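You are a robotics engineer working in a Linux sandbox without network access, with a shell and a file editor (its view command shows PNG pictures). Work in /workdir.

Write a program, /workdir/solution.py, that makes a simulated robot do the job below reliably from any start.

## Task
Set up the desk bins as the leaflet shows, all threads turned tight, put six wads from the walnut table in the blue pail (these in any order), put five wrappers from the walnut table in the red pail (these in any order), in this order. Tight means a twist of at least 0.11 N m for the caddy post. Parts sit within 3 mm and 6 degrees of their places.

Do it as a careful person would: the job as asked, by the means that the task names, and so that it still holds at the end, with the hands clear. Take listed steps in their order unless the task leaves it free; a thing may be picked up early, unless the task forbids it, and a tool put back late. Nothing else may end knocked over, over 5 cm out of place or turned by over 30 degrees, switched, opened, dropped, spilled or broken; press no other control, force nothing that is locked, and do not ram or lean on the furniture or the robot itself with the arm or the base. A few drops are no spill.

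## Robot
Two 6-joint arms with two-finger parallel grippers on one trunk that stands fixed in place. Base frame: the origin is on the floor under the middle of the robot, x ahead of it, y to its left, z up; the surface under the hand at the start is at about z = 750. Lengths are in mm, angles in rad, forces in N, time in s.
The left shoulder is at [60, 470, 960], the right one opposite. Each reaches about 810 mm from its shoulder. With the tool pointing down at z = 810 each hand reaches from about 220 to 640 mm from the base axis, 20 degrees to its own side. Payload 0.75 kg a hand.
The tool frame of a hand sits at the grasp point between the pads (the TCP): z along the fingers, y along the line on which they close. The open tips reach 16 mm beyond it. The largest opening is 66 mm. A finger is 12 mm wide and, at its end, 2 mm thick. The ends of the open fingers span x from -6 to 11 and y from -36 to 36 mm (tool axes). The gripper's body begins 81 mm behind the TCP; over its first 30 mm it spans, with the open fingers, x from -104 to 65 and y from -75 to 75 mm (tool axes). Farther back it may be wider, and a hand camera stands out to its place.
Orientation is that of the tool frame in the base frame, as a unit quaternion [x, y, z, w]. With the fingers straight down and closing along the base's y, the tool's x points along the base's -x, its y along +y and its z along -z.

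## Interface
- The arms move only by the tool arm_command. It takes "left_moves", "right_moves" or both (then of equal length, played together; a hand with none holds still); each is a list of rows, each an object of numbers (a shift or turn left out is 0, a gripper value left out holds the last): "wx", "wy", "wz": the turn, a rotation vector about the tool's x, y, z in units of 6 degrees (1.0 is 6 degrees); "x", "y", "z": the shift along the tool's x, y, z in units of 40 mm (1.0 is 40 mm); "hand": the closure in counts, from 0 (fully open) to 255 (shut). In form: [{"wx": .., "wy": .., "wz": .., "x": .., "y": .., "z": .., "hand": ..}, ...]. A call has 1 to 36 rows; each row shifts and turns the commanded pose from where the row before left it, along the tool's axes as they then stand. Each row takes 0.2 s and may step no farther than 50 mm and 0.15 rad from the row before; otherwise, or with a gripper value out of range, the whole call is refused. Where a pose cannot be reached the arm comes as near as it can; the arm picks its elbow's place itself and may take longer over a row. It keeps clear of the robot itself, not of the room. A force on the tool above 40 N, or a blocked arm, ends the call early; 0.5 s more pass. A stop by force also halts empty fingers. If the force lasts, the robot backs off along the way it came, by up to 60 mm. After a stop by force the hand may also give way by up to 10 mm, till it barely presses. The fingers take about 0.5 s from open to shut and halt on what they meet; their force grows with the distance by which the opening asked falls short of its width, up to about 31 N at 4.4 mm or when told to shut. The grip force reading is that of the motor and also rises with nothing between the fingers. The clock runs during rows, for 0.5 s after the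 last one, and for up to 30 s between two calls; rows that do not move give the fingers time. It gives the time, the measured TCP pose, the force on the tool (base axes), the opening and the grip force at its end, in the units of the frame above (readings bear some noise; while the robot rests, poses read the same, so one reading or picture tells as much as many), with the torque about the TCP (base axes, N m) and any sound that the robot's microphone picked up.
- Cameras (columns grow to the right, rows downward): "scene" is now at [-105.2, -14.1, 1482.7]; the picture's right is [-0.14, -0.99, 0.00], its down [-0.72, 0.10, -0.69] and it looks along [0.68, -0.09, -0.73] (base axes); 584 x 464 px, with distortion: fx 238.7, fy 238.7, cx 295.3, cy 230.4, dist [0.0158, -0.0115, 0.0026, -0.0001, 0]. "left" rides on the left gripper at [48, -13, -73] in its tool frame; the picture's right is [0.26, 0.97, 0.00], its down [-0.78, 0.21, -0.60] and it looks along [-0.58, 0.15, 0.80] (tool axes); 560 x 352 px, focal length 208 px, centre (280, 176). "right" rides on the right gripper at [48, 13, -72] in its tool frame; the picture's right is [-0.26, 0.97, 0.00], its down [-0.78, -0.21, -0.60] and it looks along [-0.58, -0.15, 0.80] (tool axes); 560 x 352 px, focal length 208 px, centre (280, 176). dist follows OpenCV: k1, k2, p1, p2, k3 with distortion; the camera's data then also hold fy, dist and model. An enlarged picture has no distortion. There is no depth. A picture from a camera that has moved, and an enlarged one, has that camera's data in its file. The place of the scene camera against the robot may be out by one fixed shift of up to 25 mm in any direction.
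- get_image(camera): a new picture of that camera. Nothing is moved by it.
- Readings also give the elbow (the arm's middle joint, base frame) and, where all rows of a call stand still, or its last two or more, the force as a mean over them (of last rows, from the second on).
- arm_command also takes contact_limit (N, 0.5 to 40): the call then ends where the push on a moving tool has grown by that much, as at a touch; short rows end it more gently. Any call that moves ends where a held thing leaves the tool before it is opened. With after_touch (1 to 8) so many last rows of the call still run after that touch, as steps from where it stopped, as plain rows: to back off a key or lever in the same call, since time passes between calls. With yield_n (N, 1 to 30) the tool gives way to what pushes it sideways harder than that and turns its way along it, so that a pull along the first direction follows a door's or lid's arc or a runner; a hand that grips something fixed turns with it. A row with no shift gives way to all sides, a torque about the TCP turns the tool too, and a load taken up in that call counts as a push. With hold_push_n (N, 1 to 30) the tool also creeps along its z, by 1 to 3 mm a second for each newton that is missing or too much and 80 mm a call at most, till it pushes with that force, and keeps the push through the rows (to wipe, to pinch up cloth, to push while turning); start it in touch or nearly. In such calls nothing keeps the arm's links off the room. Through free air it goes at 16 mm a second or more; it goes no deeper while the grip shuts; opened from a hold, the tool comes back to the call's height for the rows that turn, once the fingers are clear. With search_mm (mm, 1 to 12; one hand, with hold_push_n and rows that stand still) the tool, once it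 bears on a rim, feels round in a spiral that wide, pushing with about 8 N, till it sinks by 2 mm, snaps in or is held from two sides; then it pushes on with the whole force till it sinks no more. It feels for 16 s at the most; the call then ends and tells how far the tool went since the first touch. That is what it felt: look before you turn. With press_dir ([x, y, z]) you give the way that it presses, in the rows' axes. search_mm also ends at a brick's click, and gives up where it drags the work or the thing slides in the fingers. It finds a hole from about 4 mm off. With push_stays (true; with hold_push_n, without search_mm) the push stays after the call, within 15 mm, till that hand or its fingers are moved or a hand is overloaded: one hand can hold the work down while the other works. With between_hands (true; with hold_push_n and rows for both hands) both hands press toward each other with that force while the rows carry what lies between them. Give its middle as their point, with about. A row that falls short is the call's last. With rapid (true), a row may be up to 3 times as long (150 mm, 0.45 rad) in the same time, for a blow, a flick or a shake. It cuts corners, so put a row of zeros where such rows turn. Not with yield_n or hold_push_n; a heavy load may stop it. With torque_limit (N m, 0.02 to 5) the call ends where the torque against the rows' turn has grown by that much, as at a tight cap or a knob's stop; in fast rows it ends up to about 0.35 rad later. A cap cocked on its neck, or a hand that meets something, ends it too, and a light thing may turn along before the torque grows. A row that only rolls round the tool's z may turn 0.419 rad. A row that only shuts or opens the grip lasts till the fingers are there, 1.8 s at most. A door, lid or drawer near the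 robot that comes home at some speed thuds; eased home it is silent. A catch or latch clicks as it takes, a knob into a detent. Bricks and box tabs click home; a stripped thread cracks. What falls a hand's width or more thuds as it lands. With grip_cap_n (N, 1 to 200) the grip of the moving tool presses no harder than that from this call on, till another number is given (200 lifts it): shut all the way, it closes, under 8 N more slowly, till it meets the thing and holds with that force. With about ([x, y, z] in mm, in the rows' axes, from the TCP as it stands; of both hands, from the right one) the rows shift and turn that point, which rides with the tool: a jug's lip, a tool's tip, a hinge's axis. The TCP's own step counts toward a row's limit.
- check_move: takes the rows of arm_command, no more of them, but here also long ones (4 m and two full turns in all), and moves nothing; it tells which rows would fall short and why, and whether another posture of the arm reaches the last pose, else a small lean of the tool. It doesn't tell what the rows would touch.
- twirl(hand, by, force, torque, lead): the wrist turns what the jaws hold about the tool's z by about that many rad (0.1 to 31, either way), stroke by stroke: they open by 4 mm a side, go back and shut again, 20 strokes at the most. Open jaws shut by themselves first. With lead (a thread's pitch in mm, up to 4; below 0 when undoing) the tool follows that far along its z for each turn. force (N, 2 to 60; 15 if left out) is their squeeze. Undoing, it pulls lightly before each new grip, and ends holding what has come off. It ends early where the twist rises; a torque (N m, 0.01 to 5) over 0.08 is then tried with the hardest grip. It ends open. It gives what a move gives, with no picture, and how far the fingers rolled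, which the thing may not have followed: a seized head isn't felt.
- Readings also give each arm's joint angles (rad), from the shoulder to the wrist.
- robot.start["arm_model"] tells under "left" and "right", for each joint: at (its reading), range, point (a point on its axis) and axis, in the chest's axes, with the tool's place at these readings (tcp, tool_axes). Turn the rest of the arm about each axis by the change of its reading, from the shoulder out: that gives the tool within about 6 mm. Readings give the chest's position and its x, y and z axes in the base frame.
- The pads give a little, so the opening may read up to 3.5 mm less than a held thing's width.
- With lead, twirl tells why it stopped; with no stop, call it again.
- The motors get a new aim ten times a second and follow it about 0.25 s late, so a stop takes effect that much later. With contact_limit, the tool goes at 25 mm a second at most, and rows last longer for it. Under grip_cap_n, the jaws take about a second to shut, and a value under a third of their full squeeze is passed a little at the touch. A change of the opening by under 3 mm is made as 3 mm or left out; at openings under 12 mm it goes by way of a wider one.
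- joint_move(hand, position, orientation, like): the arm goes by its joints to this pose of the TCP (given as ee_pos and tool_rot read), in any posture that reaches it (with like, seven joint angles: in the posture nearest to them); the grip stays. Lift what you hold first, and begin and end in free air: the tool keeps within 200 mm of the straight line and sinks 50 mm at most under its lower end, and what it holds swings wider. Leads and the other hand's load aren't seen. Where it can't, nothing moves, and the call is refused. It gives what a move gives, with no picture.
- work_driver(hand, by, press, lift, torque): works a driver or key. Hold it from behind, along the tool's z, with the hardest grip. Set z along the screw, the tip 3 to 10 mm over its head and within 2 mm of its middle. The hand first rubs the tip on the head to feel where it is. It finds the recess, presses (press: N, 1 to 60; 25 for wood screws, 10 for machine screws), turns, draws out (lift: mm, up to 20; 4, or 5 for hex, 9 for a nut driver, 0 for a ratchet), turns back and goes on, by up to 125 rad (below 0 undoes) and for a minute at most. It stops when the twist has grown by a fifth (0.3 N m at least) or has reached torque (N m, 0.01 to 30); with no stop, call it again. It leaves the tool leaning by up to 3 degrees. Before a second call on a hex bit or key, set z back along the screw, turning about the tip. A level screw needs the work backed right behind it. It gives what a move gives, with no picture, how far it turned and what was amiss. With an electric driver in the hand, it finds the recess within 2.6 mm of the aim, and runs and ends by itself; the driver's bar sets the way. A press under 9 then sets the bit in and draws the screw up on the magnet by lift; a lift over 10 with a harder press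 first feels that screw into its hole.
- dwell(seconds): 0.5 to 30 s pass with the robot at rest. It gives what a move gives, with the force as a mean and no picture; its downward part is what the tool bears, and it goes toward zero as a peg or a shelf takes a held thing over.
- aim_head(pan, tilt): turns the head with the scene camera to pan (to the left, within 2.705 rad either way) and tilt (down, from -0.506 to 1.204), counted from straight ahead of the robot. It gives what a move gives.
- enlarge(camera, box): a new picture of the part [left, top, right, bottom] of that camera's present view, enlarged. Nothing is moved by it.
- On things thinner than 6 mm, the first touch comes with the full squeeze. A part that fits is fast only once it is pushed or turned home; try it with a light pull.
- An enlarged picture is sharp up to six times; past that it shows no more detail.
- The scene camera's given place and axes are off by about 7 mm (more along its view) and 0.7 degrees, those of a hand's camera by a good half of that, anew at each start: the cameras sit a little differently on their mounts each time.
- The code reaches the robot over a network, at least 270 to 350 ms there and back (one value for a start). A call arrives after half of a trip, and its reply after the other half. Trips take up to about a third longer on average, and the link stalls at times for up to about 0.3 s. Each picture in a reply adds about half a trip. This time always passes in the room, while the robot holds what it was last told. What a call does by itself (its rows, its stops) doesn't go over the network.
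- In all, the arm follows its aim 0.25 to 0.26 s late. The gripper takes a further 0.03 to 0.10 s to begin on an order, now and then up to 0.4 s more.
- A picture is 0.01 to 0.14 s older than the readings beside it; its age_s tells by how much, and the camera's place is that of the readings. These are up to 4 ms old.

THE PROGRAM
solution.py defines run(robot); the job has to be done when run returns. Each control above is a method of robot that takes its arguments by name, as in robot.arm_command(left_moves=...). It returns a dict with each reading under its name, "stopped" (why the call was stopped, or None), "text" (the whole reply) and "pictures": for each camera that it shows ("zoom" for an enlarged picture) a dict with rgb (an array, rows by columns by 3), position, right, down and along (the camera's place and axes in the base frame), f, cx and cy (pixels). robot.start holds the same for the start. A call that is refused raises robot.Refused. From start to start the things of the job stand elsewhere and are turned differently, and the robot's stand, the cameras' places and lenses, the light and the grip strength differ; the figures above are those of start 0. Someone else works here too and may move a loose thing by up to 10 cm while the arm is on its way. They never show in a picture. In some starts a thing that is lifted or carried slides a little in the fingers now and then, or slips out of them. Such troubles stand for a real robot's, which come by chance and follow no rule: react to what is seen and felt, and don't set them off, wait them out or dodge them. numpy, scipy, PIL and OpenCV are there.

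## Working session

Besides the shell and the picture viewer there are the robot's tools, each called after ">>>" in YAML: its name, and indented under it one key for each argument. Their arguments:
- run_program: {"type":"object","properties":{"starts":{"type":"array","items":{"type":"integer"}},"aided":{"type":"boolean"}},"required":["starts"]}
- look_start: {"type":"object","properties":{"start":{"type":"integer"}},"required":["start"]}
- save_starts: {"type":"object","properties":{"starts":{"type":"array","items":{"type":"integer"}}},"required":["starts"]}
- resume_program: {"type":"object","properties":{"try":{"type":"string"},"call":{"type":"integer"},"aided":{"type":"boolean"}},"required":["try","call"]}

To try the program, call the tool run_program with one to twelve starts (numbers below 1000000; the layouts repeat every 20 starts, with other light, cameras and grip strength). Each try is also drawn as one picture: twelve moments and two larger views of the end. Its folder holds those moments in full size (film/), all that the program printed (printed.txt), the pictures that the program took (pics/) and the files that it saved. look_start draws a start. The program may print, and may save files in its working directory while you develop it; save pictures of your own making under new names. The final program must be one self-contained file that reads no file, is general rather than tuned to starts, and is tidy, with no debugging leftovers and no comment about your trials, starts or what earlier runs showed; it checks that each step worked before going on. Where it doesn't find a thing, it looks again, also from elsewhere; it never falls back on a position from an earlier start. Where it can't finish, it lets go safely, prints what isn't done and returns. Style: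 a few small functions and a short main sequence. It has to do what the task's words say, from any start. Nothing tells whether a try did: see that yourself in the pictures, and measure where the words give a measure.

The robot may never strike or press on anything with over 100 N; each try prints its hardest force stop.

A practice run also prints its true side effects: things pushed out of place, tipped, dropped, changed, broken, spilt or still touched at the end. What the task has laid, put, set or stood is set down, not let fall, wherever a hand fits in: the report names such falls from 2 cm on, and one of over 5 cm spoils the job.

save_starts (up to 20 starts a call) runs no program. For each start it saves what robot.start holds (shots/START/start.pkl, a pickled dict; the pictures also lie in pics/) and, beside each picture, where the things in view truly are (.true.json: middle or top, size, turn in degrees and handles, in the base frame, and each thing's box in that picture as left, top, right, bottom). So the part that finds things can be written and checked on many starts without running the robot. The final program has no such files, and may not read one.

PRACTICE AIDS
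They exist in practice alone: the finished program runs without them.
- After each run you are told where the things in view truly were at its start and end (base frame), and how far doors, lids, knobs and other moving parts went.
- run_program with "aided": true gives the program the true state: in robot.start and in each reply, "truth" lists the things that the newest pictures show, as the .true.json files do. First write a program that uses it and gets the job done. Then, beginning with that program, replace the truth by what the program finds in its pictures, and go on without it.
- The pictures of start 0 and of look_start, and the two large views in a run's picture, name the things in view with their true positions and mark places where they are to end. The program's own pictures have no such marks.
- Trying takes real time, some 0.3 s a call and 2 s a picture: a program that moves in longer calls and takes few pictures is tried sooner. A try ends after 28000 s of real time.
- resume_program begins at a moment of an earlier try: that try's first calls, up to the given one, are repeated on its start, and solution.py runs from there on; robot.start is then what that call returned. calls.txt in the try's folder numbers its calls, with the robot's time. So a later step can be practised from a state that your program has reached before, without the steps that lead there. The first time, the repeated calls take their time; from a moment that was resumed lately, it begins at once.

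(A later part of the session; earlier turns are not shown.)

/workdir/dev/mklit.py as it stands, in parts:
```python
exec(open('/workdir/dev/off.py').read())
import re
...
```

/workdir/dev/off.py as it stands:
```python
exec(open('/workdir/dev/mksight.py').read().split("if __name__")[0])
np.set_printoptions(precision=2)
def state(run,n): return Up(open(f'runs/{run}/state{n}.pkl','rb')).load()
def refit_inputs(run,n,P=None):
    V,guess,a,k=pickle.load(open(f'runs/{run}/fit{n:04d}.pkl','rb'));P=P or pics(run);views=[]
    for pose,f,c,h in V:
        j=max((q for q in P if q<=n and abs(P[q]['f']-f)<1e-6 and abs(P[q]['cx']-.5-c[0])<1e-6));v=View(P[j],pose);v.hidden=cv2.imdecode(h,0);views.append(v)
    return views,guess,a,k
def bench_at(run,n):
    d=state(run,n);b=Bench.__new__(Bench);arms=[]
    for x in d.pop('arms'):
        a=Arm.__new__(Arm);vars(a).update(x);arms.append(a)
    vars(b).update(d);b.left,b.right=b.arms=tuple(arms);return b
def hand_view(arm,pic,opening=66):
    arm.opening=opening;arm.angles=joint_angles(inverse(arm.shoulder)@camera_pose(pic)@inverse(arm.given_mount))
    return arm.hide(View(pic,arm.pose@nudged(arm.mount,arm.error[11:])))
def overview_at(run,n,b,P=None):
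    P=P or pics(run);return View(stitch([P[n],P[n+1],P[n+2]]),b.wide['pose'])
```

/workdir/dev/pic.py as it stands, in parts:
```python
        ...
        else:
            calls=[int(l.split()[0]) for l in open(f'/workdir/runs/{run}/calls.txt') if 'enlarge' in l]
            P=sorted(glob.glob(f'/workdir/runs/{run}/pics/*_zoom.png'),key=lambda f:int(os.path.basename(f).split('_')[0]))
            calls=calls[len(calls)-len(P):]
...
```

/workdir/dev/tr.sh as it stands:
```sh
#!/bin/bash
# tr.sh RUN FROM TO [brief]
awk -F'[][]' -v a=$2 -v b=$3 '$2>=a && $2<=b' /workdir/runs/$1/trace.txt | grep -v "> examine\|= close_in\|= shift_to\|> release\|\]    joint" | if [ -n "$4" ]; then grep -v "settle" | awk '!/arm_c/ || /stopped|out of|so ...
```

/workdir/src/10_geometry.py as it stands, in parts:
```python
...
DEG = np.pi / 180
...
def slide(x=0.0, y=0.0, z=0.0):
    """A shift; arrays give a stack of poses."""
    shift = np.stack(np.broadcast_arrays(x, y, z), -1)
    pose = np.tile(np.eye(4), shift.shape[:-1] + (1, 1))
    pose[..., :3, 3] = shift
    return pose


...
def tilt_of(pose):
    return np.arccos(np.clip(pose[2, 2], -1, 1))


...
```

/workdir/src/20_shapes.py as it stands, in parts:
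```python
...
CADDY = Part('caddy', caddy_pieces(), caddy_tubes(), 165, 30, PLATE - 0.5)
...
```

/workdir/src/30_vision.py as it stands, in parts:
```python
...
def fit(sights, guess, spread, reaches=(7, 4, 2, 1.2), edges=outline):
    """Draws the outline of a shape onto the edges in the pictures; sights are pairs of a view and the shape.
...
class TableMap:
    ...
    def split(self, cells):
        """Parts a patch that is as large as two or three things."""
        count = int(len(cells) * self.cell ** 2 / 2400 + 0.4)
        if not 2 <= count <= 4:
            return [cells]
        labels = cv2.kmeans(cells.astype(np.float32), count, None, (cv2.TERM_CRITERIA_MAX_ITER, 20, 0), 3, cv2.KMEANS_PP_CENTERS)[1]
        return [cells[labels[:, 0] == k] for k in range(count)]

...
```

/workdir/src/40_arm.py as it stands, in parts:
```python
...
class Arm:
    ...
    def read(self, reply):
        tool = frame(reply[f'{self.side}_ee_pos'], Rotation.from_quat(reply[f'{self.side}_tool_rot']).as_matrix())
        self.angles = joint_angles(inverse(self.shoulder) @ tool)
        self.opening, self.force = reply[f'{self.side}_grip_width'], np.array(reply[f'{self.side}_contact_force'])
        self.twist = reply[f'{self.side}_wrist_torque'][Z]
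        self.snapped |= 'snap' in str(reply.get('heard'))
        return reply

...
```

>>> run_program:
  starts: [48,49,50,51,52,53,54,55]

```text
start 48: the program ran to its end; ended at 3413 s after 1778 calls; force stops 0; side effects: none; picture: runs/058_start48/film.png
truly, at the start (base frame, mm): bin caddy middle [543.0, 66.0, 765.0], turned -92.0 degrees; blue pail middle [627.0, 371.0, 810.0], turned -75.0 degrees; blue sign middle [508.0, -359.0, 779.0], turned -100.0 degrees; red pail middle [673.0, -171.0, 810.0], turned -88.0 degrees; red sign middle [473.0, -353.0, 779.0], turned -100.0 degrees; caddy post middle [542.0, -365.0, 834.0], turned 80.0 degrees; carrying knob middle [519.0, 257.0, 767.0], turned 97.0 degrees; yellow pail ring middle [689.0, 575.0, 758.0], turned -68.0 degrees; green pail ring middle [709.0, -332.0, 758.0], turned -171.0 degrees; wad middle [349.0, -28.0, 763.0], turned -51.0 degrees; wad middle [314.0, -171.0, 762.0], turned 49.0 degrees; wad middle [384.0, 81.0, 762.0], turned -55.0 degrees; wad middle [440.0, 399.0, 761.0], turned -155.0 degrees; wad middle [677.0, 165.0, 763.0], turned -98.0 degrees; wad middle [451.0, -193.0, 763.0], turned -12.0 degrees; wrapper middle [415.0, 255.0, 760.0], turned -86.0 degrees
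truly, at the end (base frame, mm): bin caddy middle [358.0, 4.0, 765.0], turned -144.0 degrees; blue pail middle [431.0, 41.0, 818.0], turned -50.0 degrees; blue sign middle [507.0, -359.0, 779.0], turned -100.0 degrees; red pail middle [302.0, -55.0, 818.0], turned -151.0 degrees; red sign middle [473.0, -353.0, 779.0], turned -100.0 degrees; caddy post middle [366.0, -8.0, 842.0], turned -16.0 degrees; carrying knob middle [366.0, -8.0, 923.0], turned 13.0 degrees; yellow pail ring middle [689.0, 575.0, 758.0], turned -68.0 degrees; green pail ring middle [709.0, -332.0, 758.0], turned -171.0 degrees; wad middle [340.0, 330.0, 762.0], turned 62.0 degrees; blue pail top [431.0, 41.0, 762.0], turned -50.0 degrees; wad middle [298.0, 264.0, 763.0], turned 58.0 degrees; wad middle [431.0, 322.0, 762.0], turned 39.0 degrees; wad middle [404.0, -240.0, 763.0], turned -13.0 degrees; wad middle [677.0, 165.0, 763.0], turned -98.0 degrees; wad middle [440.0, 399.0, 761.0], turned -155.0 degrees
[347] trouble mount_pail red pail : the fingers met something on their way to the red pail
[498] trouble owls_to_front 0.04 : the blue pail's owl does not come to the front
[616] trouble owls_to_front 0.04 : the blue pail's owl does not come to the front
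[732] trouble owls_to_front 0.04 : the blue pail's owl does not come to the front
[849] trouble owls_to_front 0.04 : the blue pail's owl does not come to the front
[965] trouble owls_to_front 0.04 : the blue pail's owl does not come to the front
[1081] trouble owls_to_front 0.04 : the blue pail's owl does not come to the front
[1198] trouble owls_to_front 0.04 : the blue pail's owl does not come to the front
[1314] trouble owls_to_front 0.04 : the blue pail's owl does not come to the front
[1430] trouble owls_to_front 0.04 : the blue pail's owl does not come to the front
[1546] trouble owls_to_front 0.04 : the blue pail's owl does not come to the front
[1662] trouble owls_to_front 0.04 : the blue pail's owl does not come to the front
[1778] trouble owls_to_front 0.04 : the blue pail's owl does not come to the front
[1778] FAILED attempt Trouble(Trouble("the blue pail's owl does not come to the front"))

start 49: the program ran to its end; ended at 1069 s after 644 calls; force stops 0; side effects: none; picture: runs/058_start49/film.png
truly, at the start (base frame, mm): bin caddy middle [536.0, -60.0, 765.0], turned -90.0 degrees; blue pail middle [635.0, 189.0, 810.0], turned -104.0 degrees; blue sign middle [433.0, -468.0, 779.0], turned -95.0 degrees; red pail middle [517.0, -298.0, 810.0], turned -180.0 degrees; red sign middle [398.0, -465.0, 779.0], turned -95.0 degrees; caddy post middle [468.0, -471.0, 834.0], turned 85.0 degrees; carrying knob middle [425.0, 330.0, 767.0], turned -28.0 degrees; yellow pail ring middle [674.0, 392.0, 758.0], turned 171.0 degrees; green pail ring middle [719.0, -498.0, 758.0], turned -17.0 degrees; wad middle [419.0, -94.0, 763.0], turned -126.0 degrees; wad middle [299.0, 84.0, 761.0], turned 179.0 degrees; wad middle [252.0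, -340.0, 763.0], turned 121.0 degrees; wad middle [481.0, -569.0, 762.0], turned -80.0 degrees; wad middle [316.0, -4.0, 762.0], turned -74.0 degrees; wad middle [412.0, 20.0, 763.0], turned -158.0 degrees; wrapper middle [384.0, -199.0, 760.0], turned 1.0 degrees
truly, at the end (base frame, mm): bin caddy middle [363.0, -15.0, 765.0], turned -91.0 degrees; blue pail middle [377.0, 66.0, 818.0], turned -90.0 degrees; blue sign middle [431.0, -466.0, 779.0], turned -95.0 degrees; red pail middle [375.0, -95.0, 818.0], turned -91.0 degrees; red sign middle [412.0, -557.0, 752.0], turned -5.0 degrees; caddy post middle [377.0, -15.0, 842.0], turned -83.0 degrees; carrying knob middle [377.0, -15.0, 923.0], turned -149.0 degrees; yellow pail ring middle [377.0, 66.0, 874.0], turned 110.0 degrees; green pail ring middle [375.0, -95.0, 874.0], turned 73.0 degrees; wad middle [344.0, 327.0, 761.0], turned 179.0 degrees; blue pail top [377.0, 66.0, 762.0], turned -90.0 degrees; wad middle [388.0, 388.0, 762.0], turned 63.0 degrees; wad middle [404.0, 263.0, 763.0], turned -120.0 degrees; wad middle [348.0, 446.0, 763.0], turned -174.0 degrees; wad middle [252.0, -340.0, 763.0], turned 121.0 degrees; wrapper middle [340.0, -343.0, 760.0], turned 136.0 degrees
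[95] trouble fetch_caddy : the wrapper has slipped out of the fingers
[113] trouble fetch_caddy : the wrapper has slipped out of the fingers
[243] trouble mount_post : the fingers have lost the post
[587] trouble mount_sign red sign : the red sign has slipped out of the fingers
[594] trouble mount_sign red sign : there is no way to take the red sign
[599] trouble mount_sign red sign : there is no way to take the red sign
[604] trouble mount_sign red sign : there is no way to take the red sign
[609] trouble mount_sign red sign : there is no way to take the red sign
[614] trouble mount_sign red sign : there is no way to take the red sign
[619] trouble mount_sign red sign : there is no way to take the red sign
[624] trouble mount_sign red sign : there is no way to take the red sign
[629] trouble mount_sign red sign : there is no way to take the red sign
[634] trouble mount_sign red sign : there is no way to take the red sign
[639] trouble mount_sign red sign : there is no way to take the red sign
[644] trouble mount_sign red sign : there is no way to take the red sign
[644] FAILED attempt Trouble(Trouble('there is no way to take the red sign'))

start 50: the program ran to its end; ended at 348 s after 215 calls; force stops 0; side effects: none; picture: runs/058_start50/film.png
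truly, at the start (base frame, mm): bin caddy middle [569.0, -34.0, 765.0], turned -84.0 degrees; blue pail middle [620.0, 235.0, 810.0], turned 38.0 degrees; blue sign middle [350.0, -390.0, 779.0], turned -75.0 degrees; red pail middle [603.0, -286.0, 810.0], turned -87.0 degrees; red sign middle [316.0, -399.0, 779.0], turned -75.0 degrees; caddy post middle [384.0, -381.0, 834.0], turned 105.0 degrees; carrying knob middle [294.0, 416.0, 767.0], turned -42.0 degrees; yellow pail ring middle [690.0, 447.0, 758.0], turned 16.0 degrees; green pail ring middle [594.0, -465.0, 758.0], turned -36.0 degrees; wad middle [484.0, 176.0, 762.0], turned 36.0 degrees; wad middle [354.0, -129.0, 763.0], turned 28.0 degrees; wad middle [440.0, -117.0, 763.0], turned -72.0 degrees; wad middle [374.0, 73.0, 763.0], turned 152.0 degrees; wad middle [293.0, 68.0, 762.0], turned -62.0 degrees; wad middle [327.0, 335.0, 761.0], turned 158.0 degrees; wrapper middle [470.0, -275.0, 760.0], turned 2.0 degrees
truly, at the end (base frame, mm): bin caddy middle [637.0, -38.0, 765.0], turned -82.0 degrees; blue pail middle [620.0, 235.0, 810.0], turned 38.0 degrees; blue sign middle [350.0, -390.0, 779.0], turned -75.0 degrees; red pail middle [659.0, -306.0, 810.0], turned -51.0 degrees; red sign middle [316.0, -399.0, 779.0], turned -75.0 degrees; caddy post middle [384.0, -381.0, 834.0], turned 105.0 degrees; carrying knob middle [294.0, 416.0, 767.0], turned -42.0 degrees; yellow pail ring middle [690.0, 447.0, 758.0], turned 16.0 degrees; green pail ring middle [594.0, -465.0, 758.0], turned -36.0 degrees; wad middle [382.0, 383.0, 762.0], turned -9.0 degrees; wad middle [330.0, 261.0, 763.0], turned 157.0 degrees; wad middle [454.0, 342.0, 763.0], turned -116.0 degrees; wad middle [362.0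, 470.0, 763.0], turned -114.0 degrees; wad middle [327.0, 335.0, 761.0], turned 158.0 degrees; wrapper middle [558.0, -364.0, 759.0], turned 132.0 degrees; wrapper middle [495.0, 255.0, 760.0], turned -27.0 degrees
[157] trouble fetch_caddy : the caddy is no longer where it was
[165] trouble fetch_caddy : there is no way to draw the caddy nearer
[170] trouble fetch_caddy : there is no way to draw the caddy nearer
[175] trouble fetch_caddy : there is no way to draw the caddy nearer
[180] trouble fetch_caddy : there is no way to draw the caddy nearer
[185] trouble fetch_caddy : there is no way to draw the caddy nearer
[190] trouble fetch_caddy : there is no way to draw the caddy nearer
[195] trouble fetch_caddy : there is no way to draw the caddy nearer
[200] trouble fetch_caddy : there is no way to draw the caddy nearer
[205] trouble fetch_caddy : there is no way to draw the caddy nearer
[210] trouble fetch_caddy : there is no way to draw the caddy nearer
[215] trouble fetch_caddy : there is no way to draw the caddy nearer
[215] FAILED attempt Trouble(Trouble('there is no way to draw the caddy nearer'))

start 51: the program ran to its end; ended at 1730 s after 985 calls; force stops 0; side effects: none; picture: runs/058_start51/film.png
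truly, at the start (base frame, mm): bin caddy middle [597.0, -102.0, 765.0], turned -102.0 degrees; blue pail middle [662.0, 147.0, 810.0], turned -92.0 degrees; blue sign middle [492.0, -552.0, 779.0], turned -91.0 degrees; red pail middle [748.0, -345.0, 810.0], turned 3.0 degrees; red sign middle [457.0, -551.0, 779.0], turned -91.0 degrees; caddy post middle [527.0, -553.0, 834.0], turned 89.0 degrees; carrying knob middle [491.0, 274.0, 767.0], turned 58.0 degrees; yellow pail ring middle [736.0, 311.0, 758.0], turned 7.0 degrees; green pail ring middle [720.0, -522.0, 758.0], turned 152.0 degrees; wad middle [487.0, -441.0, 763.0], turned -136.0 degrees; blue pail top [662.0, 147.0, 754.0], turned -92.0 degrees; wad middle [458.0, -199.0, 762.0], turned -91.0 degrees; wad middle [481.0, 124.0, 761.0], turned -79.0 degrees; wad middle [278.0, -391.0, 763.0], turned -36.0 degrees; wad middle [423.0, -305.0, 762.0], turned -68.0 degrees; wad middle [324.0, 41.0, 763.0], turned 61.0 degrees
truly, at the end (base frame, mm): bin caddy middle [354.0, -12.0, 765.0], turned -91.0 degrees; blue pail middle [371.0, 69.0, 818.0], turned -89.0 degrees; blue sign middle [295.0, 69.0, 779.0], turned -91.0 degrees; red pail middle [365.0, -93.0, 818.0], turned -93.0 degrees; red sign middle [292.0, -90.0, 779.0], turned -91.0 degrees; caddy post middle [368.0, -12.0, 842.0], turned 42.0 degrees; carrying knob middle [368.0, -12.0, 923.0], turned 56.0 degrees; yellow pail ring middle [371.0, 69.0, 874.0], turned 6.0 degrees; green pail ring middle [365.0, -93.0, 874.0], turned -118.0 degrees; wad middle [376.0, 70.0, 775.0], turned 40.0 degrees; blue pail top [371.0, 69.0, 762.0], turned -89.0 degrees; wad middle [335.0, 64.0, 784.0], turned 176.0 degrees; wad middle [402.0, 59.0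, 780.0], turned 62.0 degrees; wad middle [387.0, 98.0, 781.0], turned 144.0 degrees; wad middle [360.0, 68.0, 802.0], turned 123.0 degrees; wrapper middle [360.0, -99.0, 771.0], turned 125.0 degrees
[985] DONE

start 52: the program ran to its end; ended at 33 s after 54 calls; force stops 0; side effects: none; picture: runs/058_start52/film.png
truly, at the start (base frame, mm): bin caddy middle [548.0, 138.0, 765.0], turned -86.0 degrees; blue pail middle [610.0, 420.0, 810.0], turned -93.0 degrees; blue sign middle [444.0, -240.0, 779.0], turned -83.0 degrees; red pail middle [618.0, -115.0, 810.0], turned -78.0 degrees; red sign middle [409.0, -244.0, 779.0], turned -83.0 degrees; caddy post middle [479.0, -236.0, 834.0], turned 97.0 degrees; carrying knob middle [285.0, 470.0, 767.0], turned -160.0 degrees; yellow pail ring middle [765.0, 590.0, 758.0], turned 92.0 degrees; green pail ring middle [593.0, -308.0, 758.0], turned -9.0 degrees; wad middle [401.0, 279.0, 761.0], turned -126.0 degrees; wad middle [300.0, -237.0, 762.0], turned -152.0 degrees; wad middle [414.0, -1.0, 763.0], turned -40.0 degrees; wad middle [396.0, 196.0, 763.0], turned -177.0 degrees; wad middle [669.0, 130.0, 763.0], turned -102.0 degrees; wad middle [335.0, 253.0, 762.0], turned 96.0 degrees; wrapper middle [339.0, -165.0, 760.0], turned -6.0 degrees
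truly, at the end (base frame, mm): bin caddy middle [548.0, 138.0, 765.0], turned -86.0 degrees; blue pail middle [610.0, 420.0, 810.0], turned -93.0 degrees; blue sign middle [444.0, -240.0, 779.0], turned -83.0 degrees; red pail middle [618.0, -115.0, 810.0], turned -78.0 degrees; red sign middle [409.0, -244.0, 779.0], turned -83.0 degrees; caddy post middle [479.0, -236.0, 834.0], turned 97.0 degrees; carrying knob middle [285.0, 470.0, 767.0], turned -160.0 degrees; yellow pail ring middle [765.0, 590.0, 758.0], turned 92.0 degrees; green pail ring middle [593.0, -308.0, 758.0], turned -9.0 degrees; wad middle [401.0, 279.0, 761.0], turned -126.0 degrees; wad middle [300.0, -237.0, 762.0], turned -152.0 degrees; wad middle [414.0, -1.0, 763.0], turned -40.0 degrees; wad middle [396.0, 196.0, 763.0], turned -177.0 degrees; wad middle [669.0, 130.0, 763.0], turned -102.0 degrees; wad middle [335.0, 253.0, 762.0], turned 96.0 degrees; wrapper middle [339.0, -165.0, 760.0], turned -6.0 degrees
[10] trouble get_ready : the caddy is not to be seen
[14] trouble in recover: the caddy is not to be seen
[18] trouble in recover: the caddy is not to be seen
[22] trouble in recover: the caddy is not to be seen
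[26] trouble in recover: the caddy is not to be seen
[30] trouble in recover: the caddy is not to be seen
[34] trouble in recover: the caddy is not to be seen
[38] trouble in recover: the caddy is not to be seen
[42] trouble in recover: the caddy is not to be seen
[46] trouble in recover: the caddy is not to be seen
[50] trouble in recover: the caddy is not to be seen
[54] trouble in recover: the caddy is not to be seen
[54] FAILED attempt Trouble(Trouble('the caddy is not to be seen'))

start 53: the program ran to its end; ended at 734 s after 457 calls; force stops 0; side effects: bins post is still touched; picture: runs/058_start53/film.png
truly, at the start (base frame, mm): bin caddy middle [532.0, -54.0, 765.0], turned -92.0 degrees; blue pail middle [544.0, 191.0, 810.0], turned -90.0 degrees; blue sign middle [408.0, -463.0, 779.0], turned -107.0 degrees; red pail middle [613.0, -331.0, 810.0], turned -99.0 degrees; red sign middle [374.0, -453.0, 779.0], turned -107.0 degrees; caddy post middle [441.0, -473.0, 834.0], turned 73.0 degrees; carrying knob middle [434.0, 273.0, 767.0], turned -155.0 degrees; yellow pail ring middle [622.0, 403.0, 758.0], turned 112.0 degrees; green pail ring middle [682.0, -524.0, 758.0], turned 27.0 degrees; wad middle [319.0, 50.0, 762.0], turned -96.0 degrees; blue pail top [544.0, 191.0, 754.0], turned -90.0 degrees; wad middle [669.0, 135.0, 762.0], turned -44.0 degrees; wad middle [673.0, -120.0, 763.0], turned -150.0 degrees; wad middle [301.0, 278.0, 761.0], turned 54.0 degrees; wad middle [403.0, -160.0, 763.0], turned -16.0 degrees; wad middle [390.0, 16.0, 763.0], turned -7.0 degrees
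truly, at the end (base frame, mm): bin caddy middle [437.0, -66.0, 774.0], turned -37.0 degrees; blue pail middle [544.0, 191.0, 810.0], turned -90.0 degrees; blue sign middle [406.0, -463.0, 779.0], turned -108.0 degrees; red pail middle [613.0, -331.0, 810.0], turned -99.0 degrees; red sign middle [373.0, -452.0, 779.0], turned -108.0 degrees; caddy post middle [442.0, -52.0, 851.0], turned -131.0 degrees; carrying knob middle [434.0, 273.0, 767.0], turned -155.0 degrees; yellow pail ring middle [622.0, 403.0, 758.0], turned 112.0 degrees; green pail ring middle [682.0, -524.0, 758.0], turned 27.0 degrees; wad middle [314.0, 360.0, 762.0], turned -99.0 degrees; wad middle [343.0, 419.0, 763.0], turned 83.0 degrees; wad middle [376.0, 248.0, 763.0], turned 105.0 degrees; wad middle [301.0, 278.0, 761.0], turned 54.0 degrees; wrapper middle [320.0, -331.0, 759.0], turned 82.0 degrees; wrapper middle [525.0, -298.0, 760.0], turned 156.0 degrees; wrapper middle [285.0, -226.0, 760.0], turned 155.0 degrees
[113] trouble fetch_caddy : the wrapper has slipped out of the fingers
[294] trouble mount_post : the post has not stayed in its seat
[317] trouble mount_post : the caddy is no longer where it was
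[342] trouble mount_post : the caddy is no longer where it was
[367] trouble mount_post : the caddy is no longer where it was
[375] trouble mount_post : the post is not seen in the hand
[386] trouble mount_post : the caddy is no longer where it was
[396] trouble mount_post : the caddy is no longer where it was
[407] trouble mount_post : the caddy is no longer where it was
[418] trouble mount_post : the caddy is no longer where it was
[445] trouble mount_post : the caddy is no longer where it was
[451] trouble in recover: the caddy is not to be seen
[457] trouble in recover: the caddy is not to be seen
[457] FAILED attempt Trouble(Trouble('the caddy is not to be seen'))

start 54: the program ran to its end; ended at 1452 s after 918 calls; force stops 2, the hardest at 49 N; side effects: bins blue sign is still touched; litter wad3 is still touched; picture: runs/058_start54/film.png
truly, at the start (base frame, mm): bin caddy middle [573.0, 38.0, 765.0], turned -92.0 degrees; blue pail middle [645.0, 327.0, 810.0], turned 91.0 degrees; blue sign middle [438.0, -366.0, 779.0], turned -84.0 degrees; red pail middle [560.0, -215.0, 810.0], turned -4.0 degrees; red sign middle [403.0, -370.0, 779.0], turned -84.0 degrees; caddy post middle [473.0, -362.0, 834.0], turned 96.0 degrees; carrying knob middle [351.0, 572.0, 767.0], turned 28.0 degrees; yellow pail ring middle [600.0, 507.0, 758.0], turned 136.0 degrees; green pail ring middle [776.0, -394.0, 758.0], turned -101.0 degrees; wad middle [300.0, 153.0, 763.0], turned -23.0 degrees; wad middle [591.0, -398.0, 763.0], turned 127.0 degrees; wad middle [424.0, -92.0, 763.0], turned -6.0 degrees; wad middle [416.0, -221.0, 762.0], turned 161.0 degrees; wad middle [418.0, 202.0, 762.0], turned 58.0 degrees; wad middle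 [403.0, 474.0, 761.0], turned -167.0 degrees; wrapper middle [353.0, 360.0, 760.0], turned -68.0 degrees
truly, at the end (base frame, mm): bin caddy middle [333.0, -8.0, 765.0], turned -91.0 degrees; blue pail middle [350.0, 73.0, 818.0], turned -90.0 degrees; blue sign middle [274.0, 83.0, 832.0], turned -106.0 degrees; red pail middle [344.0, -91.0, 818.0], turned -93.0 degrees; red sign middle [270.0, -87.0, 779.0], turned -91.0 degrees; caddy post middle [347.0, -9.0, 842.0], turned -90.0 degrees; carrying knob middle [347.0, -9.0, 923.0], turned -3.0 degrees; yellow pail ring middle [350.0, 73.0, 874.0], turned 42.0 degrees; green pail ring middle [344.0, -91.0, 874.0], turned -12.0 degrees; wad middle [303.0, 290.0, 762.0], turned -24.0 degrees; blue pail top [350.0, 73.0, 762.0], turned -90.0 degrees; wad middle [362.0, 242.0, 762.0], turned 102.0 degrees; wad middle [322.0, 432.0, 763.0], turned 125.0 degrees; wad middle [416.0, -221.0, 762.0], turned 161.0 degrees; wad middle [403.0, 474.0, 761.0], turned -167.0 degrees; wrapper middle [323.0, -258.0, 760.0], turned 175.0 degrees
[80] trouble fetch_caddy : the wrapper has slipped out of the fingers
[182] trouble fetch_caddy : the caddy is no longer where it was
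[331] trouble fetch_caddy : the caddy does not come to its place
[852] trouble mount_sign blue sign : the left arm has no clear way
[858] trouble in recover: the caddy is not to be seen
[864] trouble in recover: the caddy is not to be seen
[870] trouble in recover: the caddy is not to be seen
[876] trouble in recover: the caddy is not to be seen
[882] trouble in recover: the caddy is not to be seen
[888] trouble in recover: the caddy is not to be seen
[894] trouble in recover: the caddy is not to be seen
[900] trouble in recover: the caddy is not to be seen
[906] trouble in recover: the caddy is not to be seen
[912] trouble in recover: the caddy is not to be seen
[918] trouble in recover: the caddy is not to be seen
[918] FAILED attempt Trouble(Trouble('the caddy is not to be seen'))

start 55: the program ran to its end; ended at 1631 s after 909 calls; force stops 1, the hardest at 40 N; side effects: none; picture: runs/058_start55/film.png
truly, at the start (base frame, mm): bin caddy middle [541.0, 157.0, 765.0], turned -91.0 degrees; blue pail middle [634.0, 401.0, 810.0], turned 177.0 degrees; blue sign middle [434.0, -292.0, 779.0], turned -95.0 degrees; red pail middle [647.0, -117.0, 810.0], turned -102.0 degrees; red sign middle [399.0, -288.0, 779.0], turned -95.0 degrees; caddy post middle [468.0, -295.0, 834.0], turned 85.0 degrees; carrying knob middle [421.0, 554.0, 767.0], turned -155.0 degrees; yellow pail ring middle [680.0, 618.0, 758.0], turned 145.0 degrees; green pail ring middle [614.0, -313.0, 758.0], turned -69.0 degrees; wad middle [349.0, 365.0, 763.0], turned 144.0 degrees; wad middle [485.0, 469.0, 761.0], turned 6.0 degrees; wad middle [405.0, 88.0, 763.0], turned -40.0 degrees; wad middle [280.0, -22.0, 762.0], turned 23.0 degrees; wad middle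 [423.0, 252.0, 763.0], turned 94.0 degrees; wad middle [672.0, 171.0, 762.0], turned -73.0 degrees; wrapper middle [512.0, -44.0, 760.0], turned 173.0 degrees
truly, at the end (base frame, mm): bin caddy middle [344.0, 5.0, 765.0], turned -90.0 degrees; blue pail middle [358.0, 84.0, 818.0], turned -88.0 degrees; blue sign middle [283.0, 84.0, 779.0], turned -90.0 degrees; red pail middle [358.0, -78.0, 818.0], turned -89.0 degrees; red sign middle [283.0, -75.0, 779.0], turned -91.0 degrees; caddy post middle [358.0, 5.0, 842.0], turned -126.0 degrees; carrying knob middle [358.0, 5.0, 923.0], turned 84.0 degrees; yellow pail ring middle [358.0, 84.0, 874.0], turned 54.0 degrees; green pail ring middle [358.0, -78.0, 874.0], turned -4.0 degrees; blue pail top [358.0, 84.0, 762.0], turned -88.0 degrees; wad middle [384.0, 62.0, 782.0], turned 44.0 degrees; wad middle [366.0, 100.0, 775.0], turned 168.0 degrees; wad middle [347.0, 54.0, 775.0], turned 160.0 degrees; wad middle [364.0, 82.0, 792.0], turned 12.0 degrees; wad middle [328.0, 69.0, 798.0], turned -6.0 degrees; wrapper middle [346.0, -94.0, 780.0], turned -59.0 degrees
[799] trouble bin_piece wrapper red pail : the wrapper did not come up
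[909] DONE
```

```bash
cd /workdir; dev/tr.sh 058_start52 0 14; W=420 dev/pic.py 058_start52:8,f10,f14 3
```

```text
[0] STEP look round
[1] arm_c l n=9 p=[ 279.1 519.8 1081.5] F=[2.8 1. 1.5] w=66.0 T=-0.02 t=2.5
[3] arm_c r n=14 p=[ 280.1 -518.9 1082.8] F=[ 2.3 -1.6 2. ] w=66.0 T=-0.02 t=7.1
[5] aim_h r n=0 {'pan': 0, 'tilt': 0.85} p=[ 279.2 -519.3 1078.6] F=[ 0.4 -0.4 1.8] w=66.0 T=0.02 t=9.4
[10] fit caddy <[551. 141. 787.9] y-85.3 t3.5> d [-39.7 -1.7 37.9 -0.2 3.5 0. ] share 0.56
[10] ## trouble get_ready : the caddy is not to be seen
[10] checkpoint trouble 10
[10] > recover
[14] fit caddy <[590.2 145.1 750. ] y-85.3 t0.0> d [-0.5 2.4 0. -0. -0. 0.1] share 0.33
[14] ## trouble in recover: the caddy is not to be seen
[14] ! recover the caddy is not to be seen
[14] > recover
```

View /tmp/m.png

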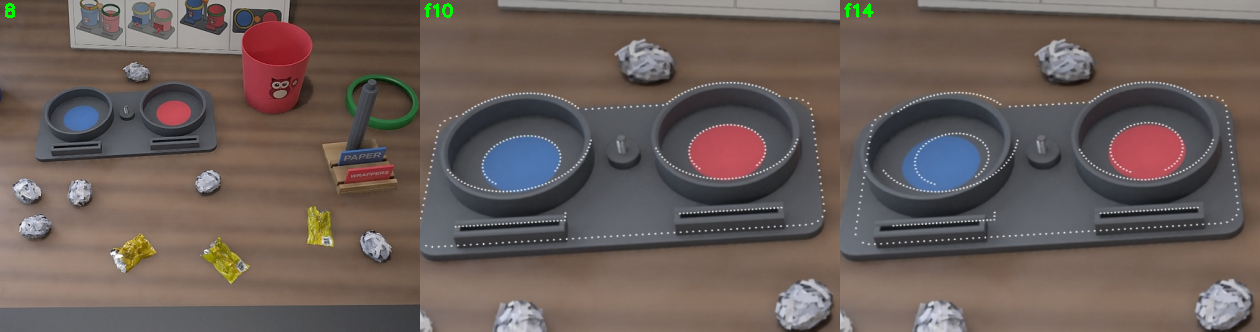

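```bash
cd /workdir && cat > /tmp/g3.py <<'E'
exec(open('dev/off.py').read())
import sys
def pics1(run,n):
    calls=[int(l.split()[0]) for l in open(f'runs/{run}/calls.txt') if 'enlarge' in l]
    P=sorted(glob.glob(f'runs/{run}/pics/*_zoom.png'),key=lambda f:int(os.path.basename(f).split('_')[0]))
    f=P[calls.index(n)];j=json.load(open(f[:-4]+'.json'));j['rgb']=cv2.imread(f)[:,:,::-1].copy();return {n:j}
for run in sorted(glob.glob('runs/05[678]_*')):
    run=run[5:]
    views,guess,a,k=refit_inputs(run,10,pics1(run,10));v=views[0];o=[]
    for s in (0,-.04,.04,.07):
        g=slide(*s*(v.pose-guess)[:3,3])@guess
        p,sh=fit([(v,CADDY)],g,*a)
        p2,sh2=fit([(v,CADDY)],p,*a)
        o.append(f'z{p[2,3]:.0f} t{tilt_of(p)/DEG:.1f} {sh:.2f}>{sh2:.2f} z{p2[2,3]:.0f}')
    print(run,' | '.join(o))
E
python3 /tmp/g3.py
```

```text
056_start40 z765 t1.3 0.93>0.93 z765 | z765 t1.3 0.93>0.93 z765 | z765 t1.3 0.92>0.93 z765 | z765 t1.3 0.92>0.92 z765
056_start41 z781 t0.6 0.96>0.96 z781 | z780 t3.3 0.62>0.96 z781 | z781 t0.6 0.96>0.96 z781 | z781 t0.6 0.96>0.96 z781
056_start42 z772 t0.9 0.88>0.88 z772 | z772 t0.9 0.88>0.88 z772 | z772 t0.9 0.88>0.88 z772 | z772 t0.9 0.88>0.88 z772
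056_start43 z766 t0.6 0.92>0.92 z766 | z766 t0.6 0.91>0.91 z766 | z766 t0.6 0.91>0.91 z766 | z766 t0.6 0.92>0.92 z766
057_start44 z770 t0.4 0.95>0.95 z770 | z770 t0.4 0.95>0.95 z770 | z770 t0.4 0.95>0.95 z770 | z770 t0.4 0.95>0.95 z770
057_start45 z781 t1.4 0.86>0.86 z781 | z742 t2.9 0.39>0.86 z781 | z781 t1.4 0.86>0.86 z781 | z781 t1.4 0.86>0.86 z781
057_start46 z771 t0.5 0.86>0.87 z771 | z771 t0.5 0.87>0.87 z771 | z771 t0.5 0.87>0.87 z771 | z771 t0.5 0.87>0.87 z771
057_start47 z775 t1.2 0.87>0.87 z775 | z775 t1.2 0.88>0.87 z775 | z775 t1.2 0.87>0.87 z775 | z775 t1.2 0.87>0.87 z775
058_start48 z756 t0.4 0.85>0.85 z756 | z756 t0.4 0.85>0.84 z756 | z756 t0.4 0.84>0.85 z756 | z756 t0.4 0.84>0.84 z756
058_start49 z765 t0.7 0.85>0.85 z765 | z765 t0.7 0.85>0.85 z765 | z765 t0.7 0.85>0.85 z765 | z765 t0.7 0.85>0.85 z765
058_start50 z769 t0.6 0.86>0.86 z769 | z769 t0.6 0.86>0.86 z769 | z769 t0.6 0.86>0.86 z769 | z769 t0.6 0.86>0.86 z769
058_start51 z757 t0.1 0.87>0.87 z757 | z757 t0.1 0.87>0.87 z757 | z757 t0.1 0.86>0.86 z757 | z757 t0.1 0.86>0.87 z757
058_start52 z788 t3.5 0.56>0.85 z787 | z787 t3.4 0.53>0.85 z787 | z787 t1.1 0.84>0.85 z787 | z788 t1.1 0.85>0.84 z787
058_start53 z778 t0.6 0.86>0.85 z778 | z778 t0.6 0.86>0.87 z778 | z778 t0.5 0.86>0.86 z778 | z778 t0.5 0.86>0.87 z778
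058_start54 z771 t1.2 0.93>0.93 z771 | z771 t1.2 0.93>0.93 z771 | z771 t1.2 0.93>0.93 z771 | z771 t1.2 0.93>0.93 z771
058_start55 z765 t0.7 0.87>0.87 z765 | z765 t0.7 0.88>0.87 z765 | z765 t0.7 0.87>0.87 z765 | z765 t0.7 0.88>0.87 z765
```

```bash
cd /workdir && dev/tr.sh 058_start48 195 400 b | grep -v "fit post\|trim\|weigh" | cut -c1-170 | awk '!/fit/ || !s[$1 $3]++' | head -90
```

```text
[195] fit caddy <[342.1 -2.8 749.9] y-89.8 t0.3> d [-0.5 -0.3 -0.1 -0.1 -0.3 -0.1] share 0.98
[197] fit caddy <[342.5 -2.6 751.3] y-89.7 t0.4> d [-0.2 -0.1 1.3 -0. 0.4 0. ] share 0.88
[199] > calibrate right 5 40
[201] fit caddy <[342. -2.8 751.1] y-89.8 t0.3> d [-0.7 -0.3 1.1 -0. 0.3 -0. ] share 0.89
[203] fit caddy <[342. -2.6 750.9] y-89.7 t0.3> d [-0.7 -0.1 0.9 -0.1 0.3 0.1] share 0.92
[205] fit caddy <[342.4 -2.3 750.4] y-89.8 t0.2> d [-0.3 0.2 0.4 -0.1 -0.2 0. ] share 0.95
[207] fit caddy <[342.6 -2.7 749.4] y-89.7 t0.4> d [-0.1 -0.1 -0.6 0. -0.4 0. ] share 0.94
[209] fit caddy <[342.5 -2.6 749.7] y-90.0 t0.0> d [-0.2 -0.1 -0.3 -0. 0. -0.2] share 0.77
[211] checkpoint calibrate the arms 211
[211] STEP screw the post tight
[211] > pick_for post . right a(12, 4, 4)
[211] > close_in right post . <[ 0. 0. 92.] y75.0 t0.0>
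[213] = examine right post -> True 0.0s
[220] > put_in right <[356.7 -2.5 766. ] y-44.8 t0.0> 19
[226] fit caddy <[342.5 -2.3 750. ] y-89.7 t0.0> d [-0.2 0.2 0. 0. -0. 0.1] share 0.84
[231] is_down post True 11.9<17.5 [-0.6 -0.5 11.9 -0. 0.2 0.1] w 20.7
[231] = put_in right <[356.7 -2.5 766. ] y-44.8 t0.0> 19 -> <[356.5 -2.2 766. ] y-44.7 t0.0> 0.3s
[233] > screw_tight right
[250] arm_c r n=21 {'torque_limit': 0.06} p=[365.7 -9.7 863.6] F=[-1.2 -0.7 -0.2] w=20.6 T=-0.13 t=526.7 stopped in row 12 (right hand): the torque grew by the amount ask
[250] > tighten right 0.03
[266] = tighten right 0.03 -> 0.27 0.0s
[275] fit caddy <[342.9 -4.6 750. ] y-89.4 t0.0> d [ 0.4 -2.2 -0. 0. -0. 0.3] share 0.11
[276] fit caddy <[347.2 7.3 750. ] y-144.1 t0.0> d [ 0.5 0.3 0. -0. 0. 0.1] share 0.82
[277] checkpoint screw the post tight 277
[277] STEP snap the knob on
[277] > pick_for knob . left a(12, 4, 4)
[277] > close_in left knob . <[ 0. 0. 24.] y-135.0 t10.0>
[279] fit knob <[506.3 261.7 750. ] y0.0 t0.0> d [-0.6 -0.5 0. 0. -0. 0. ] share 0.91
[279] = examine left knob -> True 0.0s
[284] > put_in left <[355.4 -4. 906. ] y-84.1 t0.0> 12
[286] fit knob <[352.7 -0.5 937.7] y-84.2 t0.3> d [-0.4 -0.6 1.2 -0.4 -0. 0. ] share 1.00
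[288] fit caddy <[347.1 7.4 750. ] y-144.2 t0.0> d [-0.1 0. 0. -0. 0. -0.1] share 0.87
[292] fit knob <[355. -3.6 909.7] y-84.3 t0.3> d [-0.6 -0.7 -0.4 -0.2 -0.1 -0. ] share 1.00
[292] is_down knob True 3.8<10.5 [-0.2 0.4 3.7 -0.2 -0.2 -0.2] w 37.0
[292] = put_in left <[355.4 -4. 906. ] y-84.1 t0.0> 12 -> <[355.3 -4. 906. ] y-84.2 t0.0> 0.3s
[292] > snap_home left <[354.8 -3.7 928.8] y140.4 t9.5>
[295] = snap_home left <[354.8 -3.7 928.8] y140.4 t9.5> -> True 0.0s
[304] fit caddy <[348.6 6.7 750. ] y-144.2 t0.0> d [ 1.6 -0.7 0. -0. 0. -0.1] share 0.81
[305] fit knob <[359. -5.2 906. ] y-144.2 t0.0> d [ 2.1 -0.5 0. 0. -0. 0. ] share 1.00
[305] checkpoint snap the knob on 305
[305] STEP put the blue pail in
[305] > sight_owl blue pail
[306] fit blue pail <[613.7 376.7 750. ] y-0.0 t0.0> d [ 0.5 0.5 0. 0. 0. -0. ] share 0.94
[306] = sight_owl blue pail -> True 0.0s
[306] > pick_for blue pail . left a(1, 4, 4)
[306] > close_in left blue pail . <[-34.2 -44.6 113. ] y-37.5 t4.4>
[309] fit blue pail <[612.8 376.5 750. ] y-75.2 t0.0> d [-0.9 -0.3 0. 0. -0. -0. ] share 0.88
[309] = examine left blue pail -> True 0.0s
[317] fit blue pail <[427.8 49.9 796.8] y-144.2 t0.3> d [-2.8 1.2 0.2 -0. -0.2 0. ] share 0.66
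[319] fit caddy <[348.6 6.8 750. ] y-144.2 t0.0> d [-0. 0.1 0. -0. 0. 0.1] share 0.85
[324] fit blue pail <[419.4 43.5 772. ] y-144.0 t0.6> d [-1.5 -0.6 -0.1 0.2 -0.1 0. ] share 0.55
[324] is_down blue pail True 14.6<20.5 [-2.3 1.2 14. 0.6 0.1 0.2] w 2.8
[328] fit blue pail <[420. 42. 759.2] y-144.2 t0.1> d [-0.9 -0.7 0.1 0. -0.1 0. ] share 0.64
[328] is_down blue pail True 1.3<9.0 [-1.7 -0.3 1.2 0.1 0.1 -0. ] w 2.8
[337] fit caddy <[348.5 6.7 750. ] y-144.2 t0.0> d [-0.1 -0. 0. -0. 0. 0. ] share 0.87
[338] fit blue pail <[422.2 41.6 758. ] y-144.2 t0.0> d [ 0.6 -0.7 0. 0. 0. -0. ] share 0.66
[338] checkpoint put the blue pail in 338
[338] STEP put the red pail in
[338] > sight_owl red pail
[339] fit red pail <[ 661.5 -164.7 750. ] y-0.0 t0.0> d [-0.5 0.2 -0. -0. 0. -0. ] share 0.99
[339] = sight_owl red pail -> True 0.0s
[339] > pick_for red pail . right a(1, 4, 4)
[339] > close_in right red pail . <[ 51.9 -21.5 113. ] y65.9 t20.5>
[342] fit red pail <[ 663.1 -165. 750. ] y-87.3 t0.0> d [ 1.6 -0.3 -0. 0. 0. 0. ] share 0.99
[342] = examine right red pail -> True 0.0s
[346] arm_c r n=5 {'contact_limit': 10} p=[ 648.2 -222.5 872.5] F=[-2. -0.6 -1.7] w=29.7 T=0.02 t=665.3 stopped in row 5 (right hand): the force on the tool changed by as
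[347] ! close_in the fingers met something on their way to the red pail
[347] ! pick_for the fingers met something on their way to the red pail
[347] ## trouble mount_pail red pail : the fingers met something on their way to the red pail
[347] checkpoint trouble 347
[347] > recover
[353] fit caddy <[348.5 6.7 750. ] y-144.2 t0.0> d [ 0.1 0. 0. -0. 0. 0. ] share 0.86
[353] > sight_owl red pail
[354] fit red pail <[ 661.5 -164.7 750. ] y-0.0 t0.0> d [-0.4 0.2 -0. -0. 0. -0. ] share 0.99
[354] = sight_owl red pail -> True 0.0s
[354] > pick_for red pail . right a(1, 4, 4)
[354] > close_in right red pail . <[ 55.7 -7.3 113. ] y80.9 t20.5>
[357] fit red pail <[ 662.8 -165.1 750. ] y-87.3 t0.0> d [ 1.3 -0.4 -0. -0. 0. 0. ] share 0.99
[357] = examine right red pail -> True 0.0s
[365] fit red pail <[282.9 -60.1 793.1] y-144.5 t0.4> d [ 2.4 -1.7 -0.3 -0.1 0.1 0. ] share 0.34
[367] fit caddy <[348.5 6.8 750. ] y-144.2 t0.0> d [-0. 0.1 -0. 0. 0. -0.1] share 0.77
[374] fit red pail <[291.8 -51.7 773.9] y-144.3 t0.3> d [ 0.1 -0.4 0.8 0. 0.1 -0. ] share 0.97
[374] is_down red pail True 16.2<20.5 [-0.7 -0.6 15.9 0. 0.2 -0.1] w 2.9
[378] fit red pail <[291.4 -51.8 760.2] y-144.1 t0.3> d [-0. -0.8 0.7 0. 0.1 -0. ] share 0.99
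[378] is_down red pail True 2.5<9.0 [-1.1 -0.7 2.2 0.2 0.2 0.2] w 2.9
[387] fit caddy <[348.4 6.9 750. ] y-144.3 t0.0> d [-0.1 0.1 -0. -0. 0. -0. ] share 0.87
[388] fit red pail <[293.6 -51.8 758. ] y-144.3 t0.0> d [ 2. -0.6 0. -0. 0. -0. ] share 0.93
[388] checkpoint put the red pail in 388
[388] STEP turn the owls to the front
[388] > sight_owl blue pail
```

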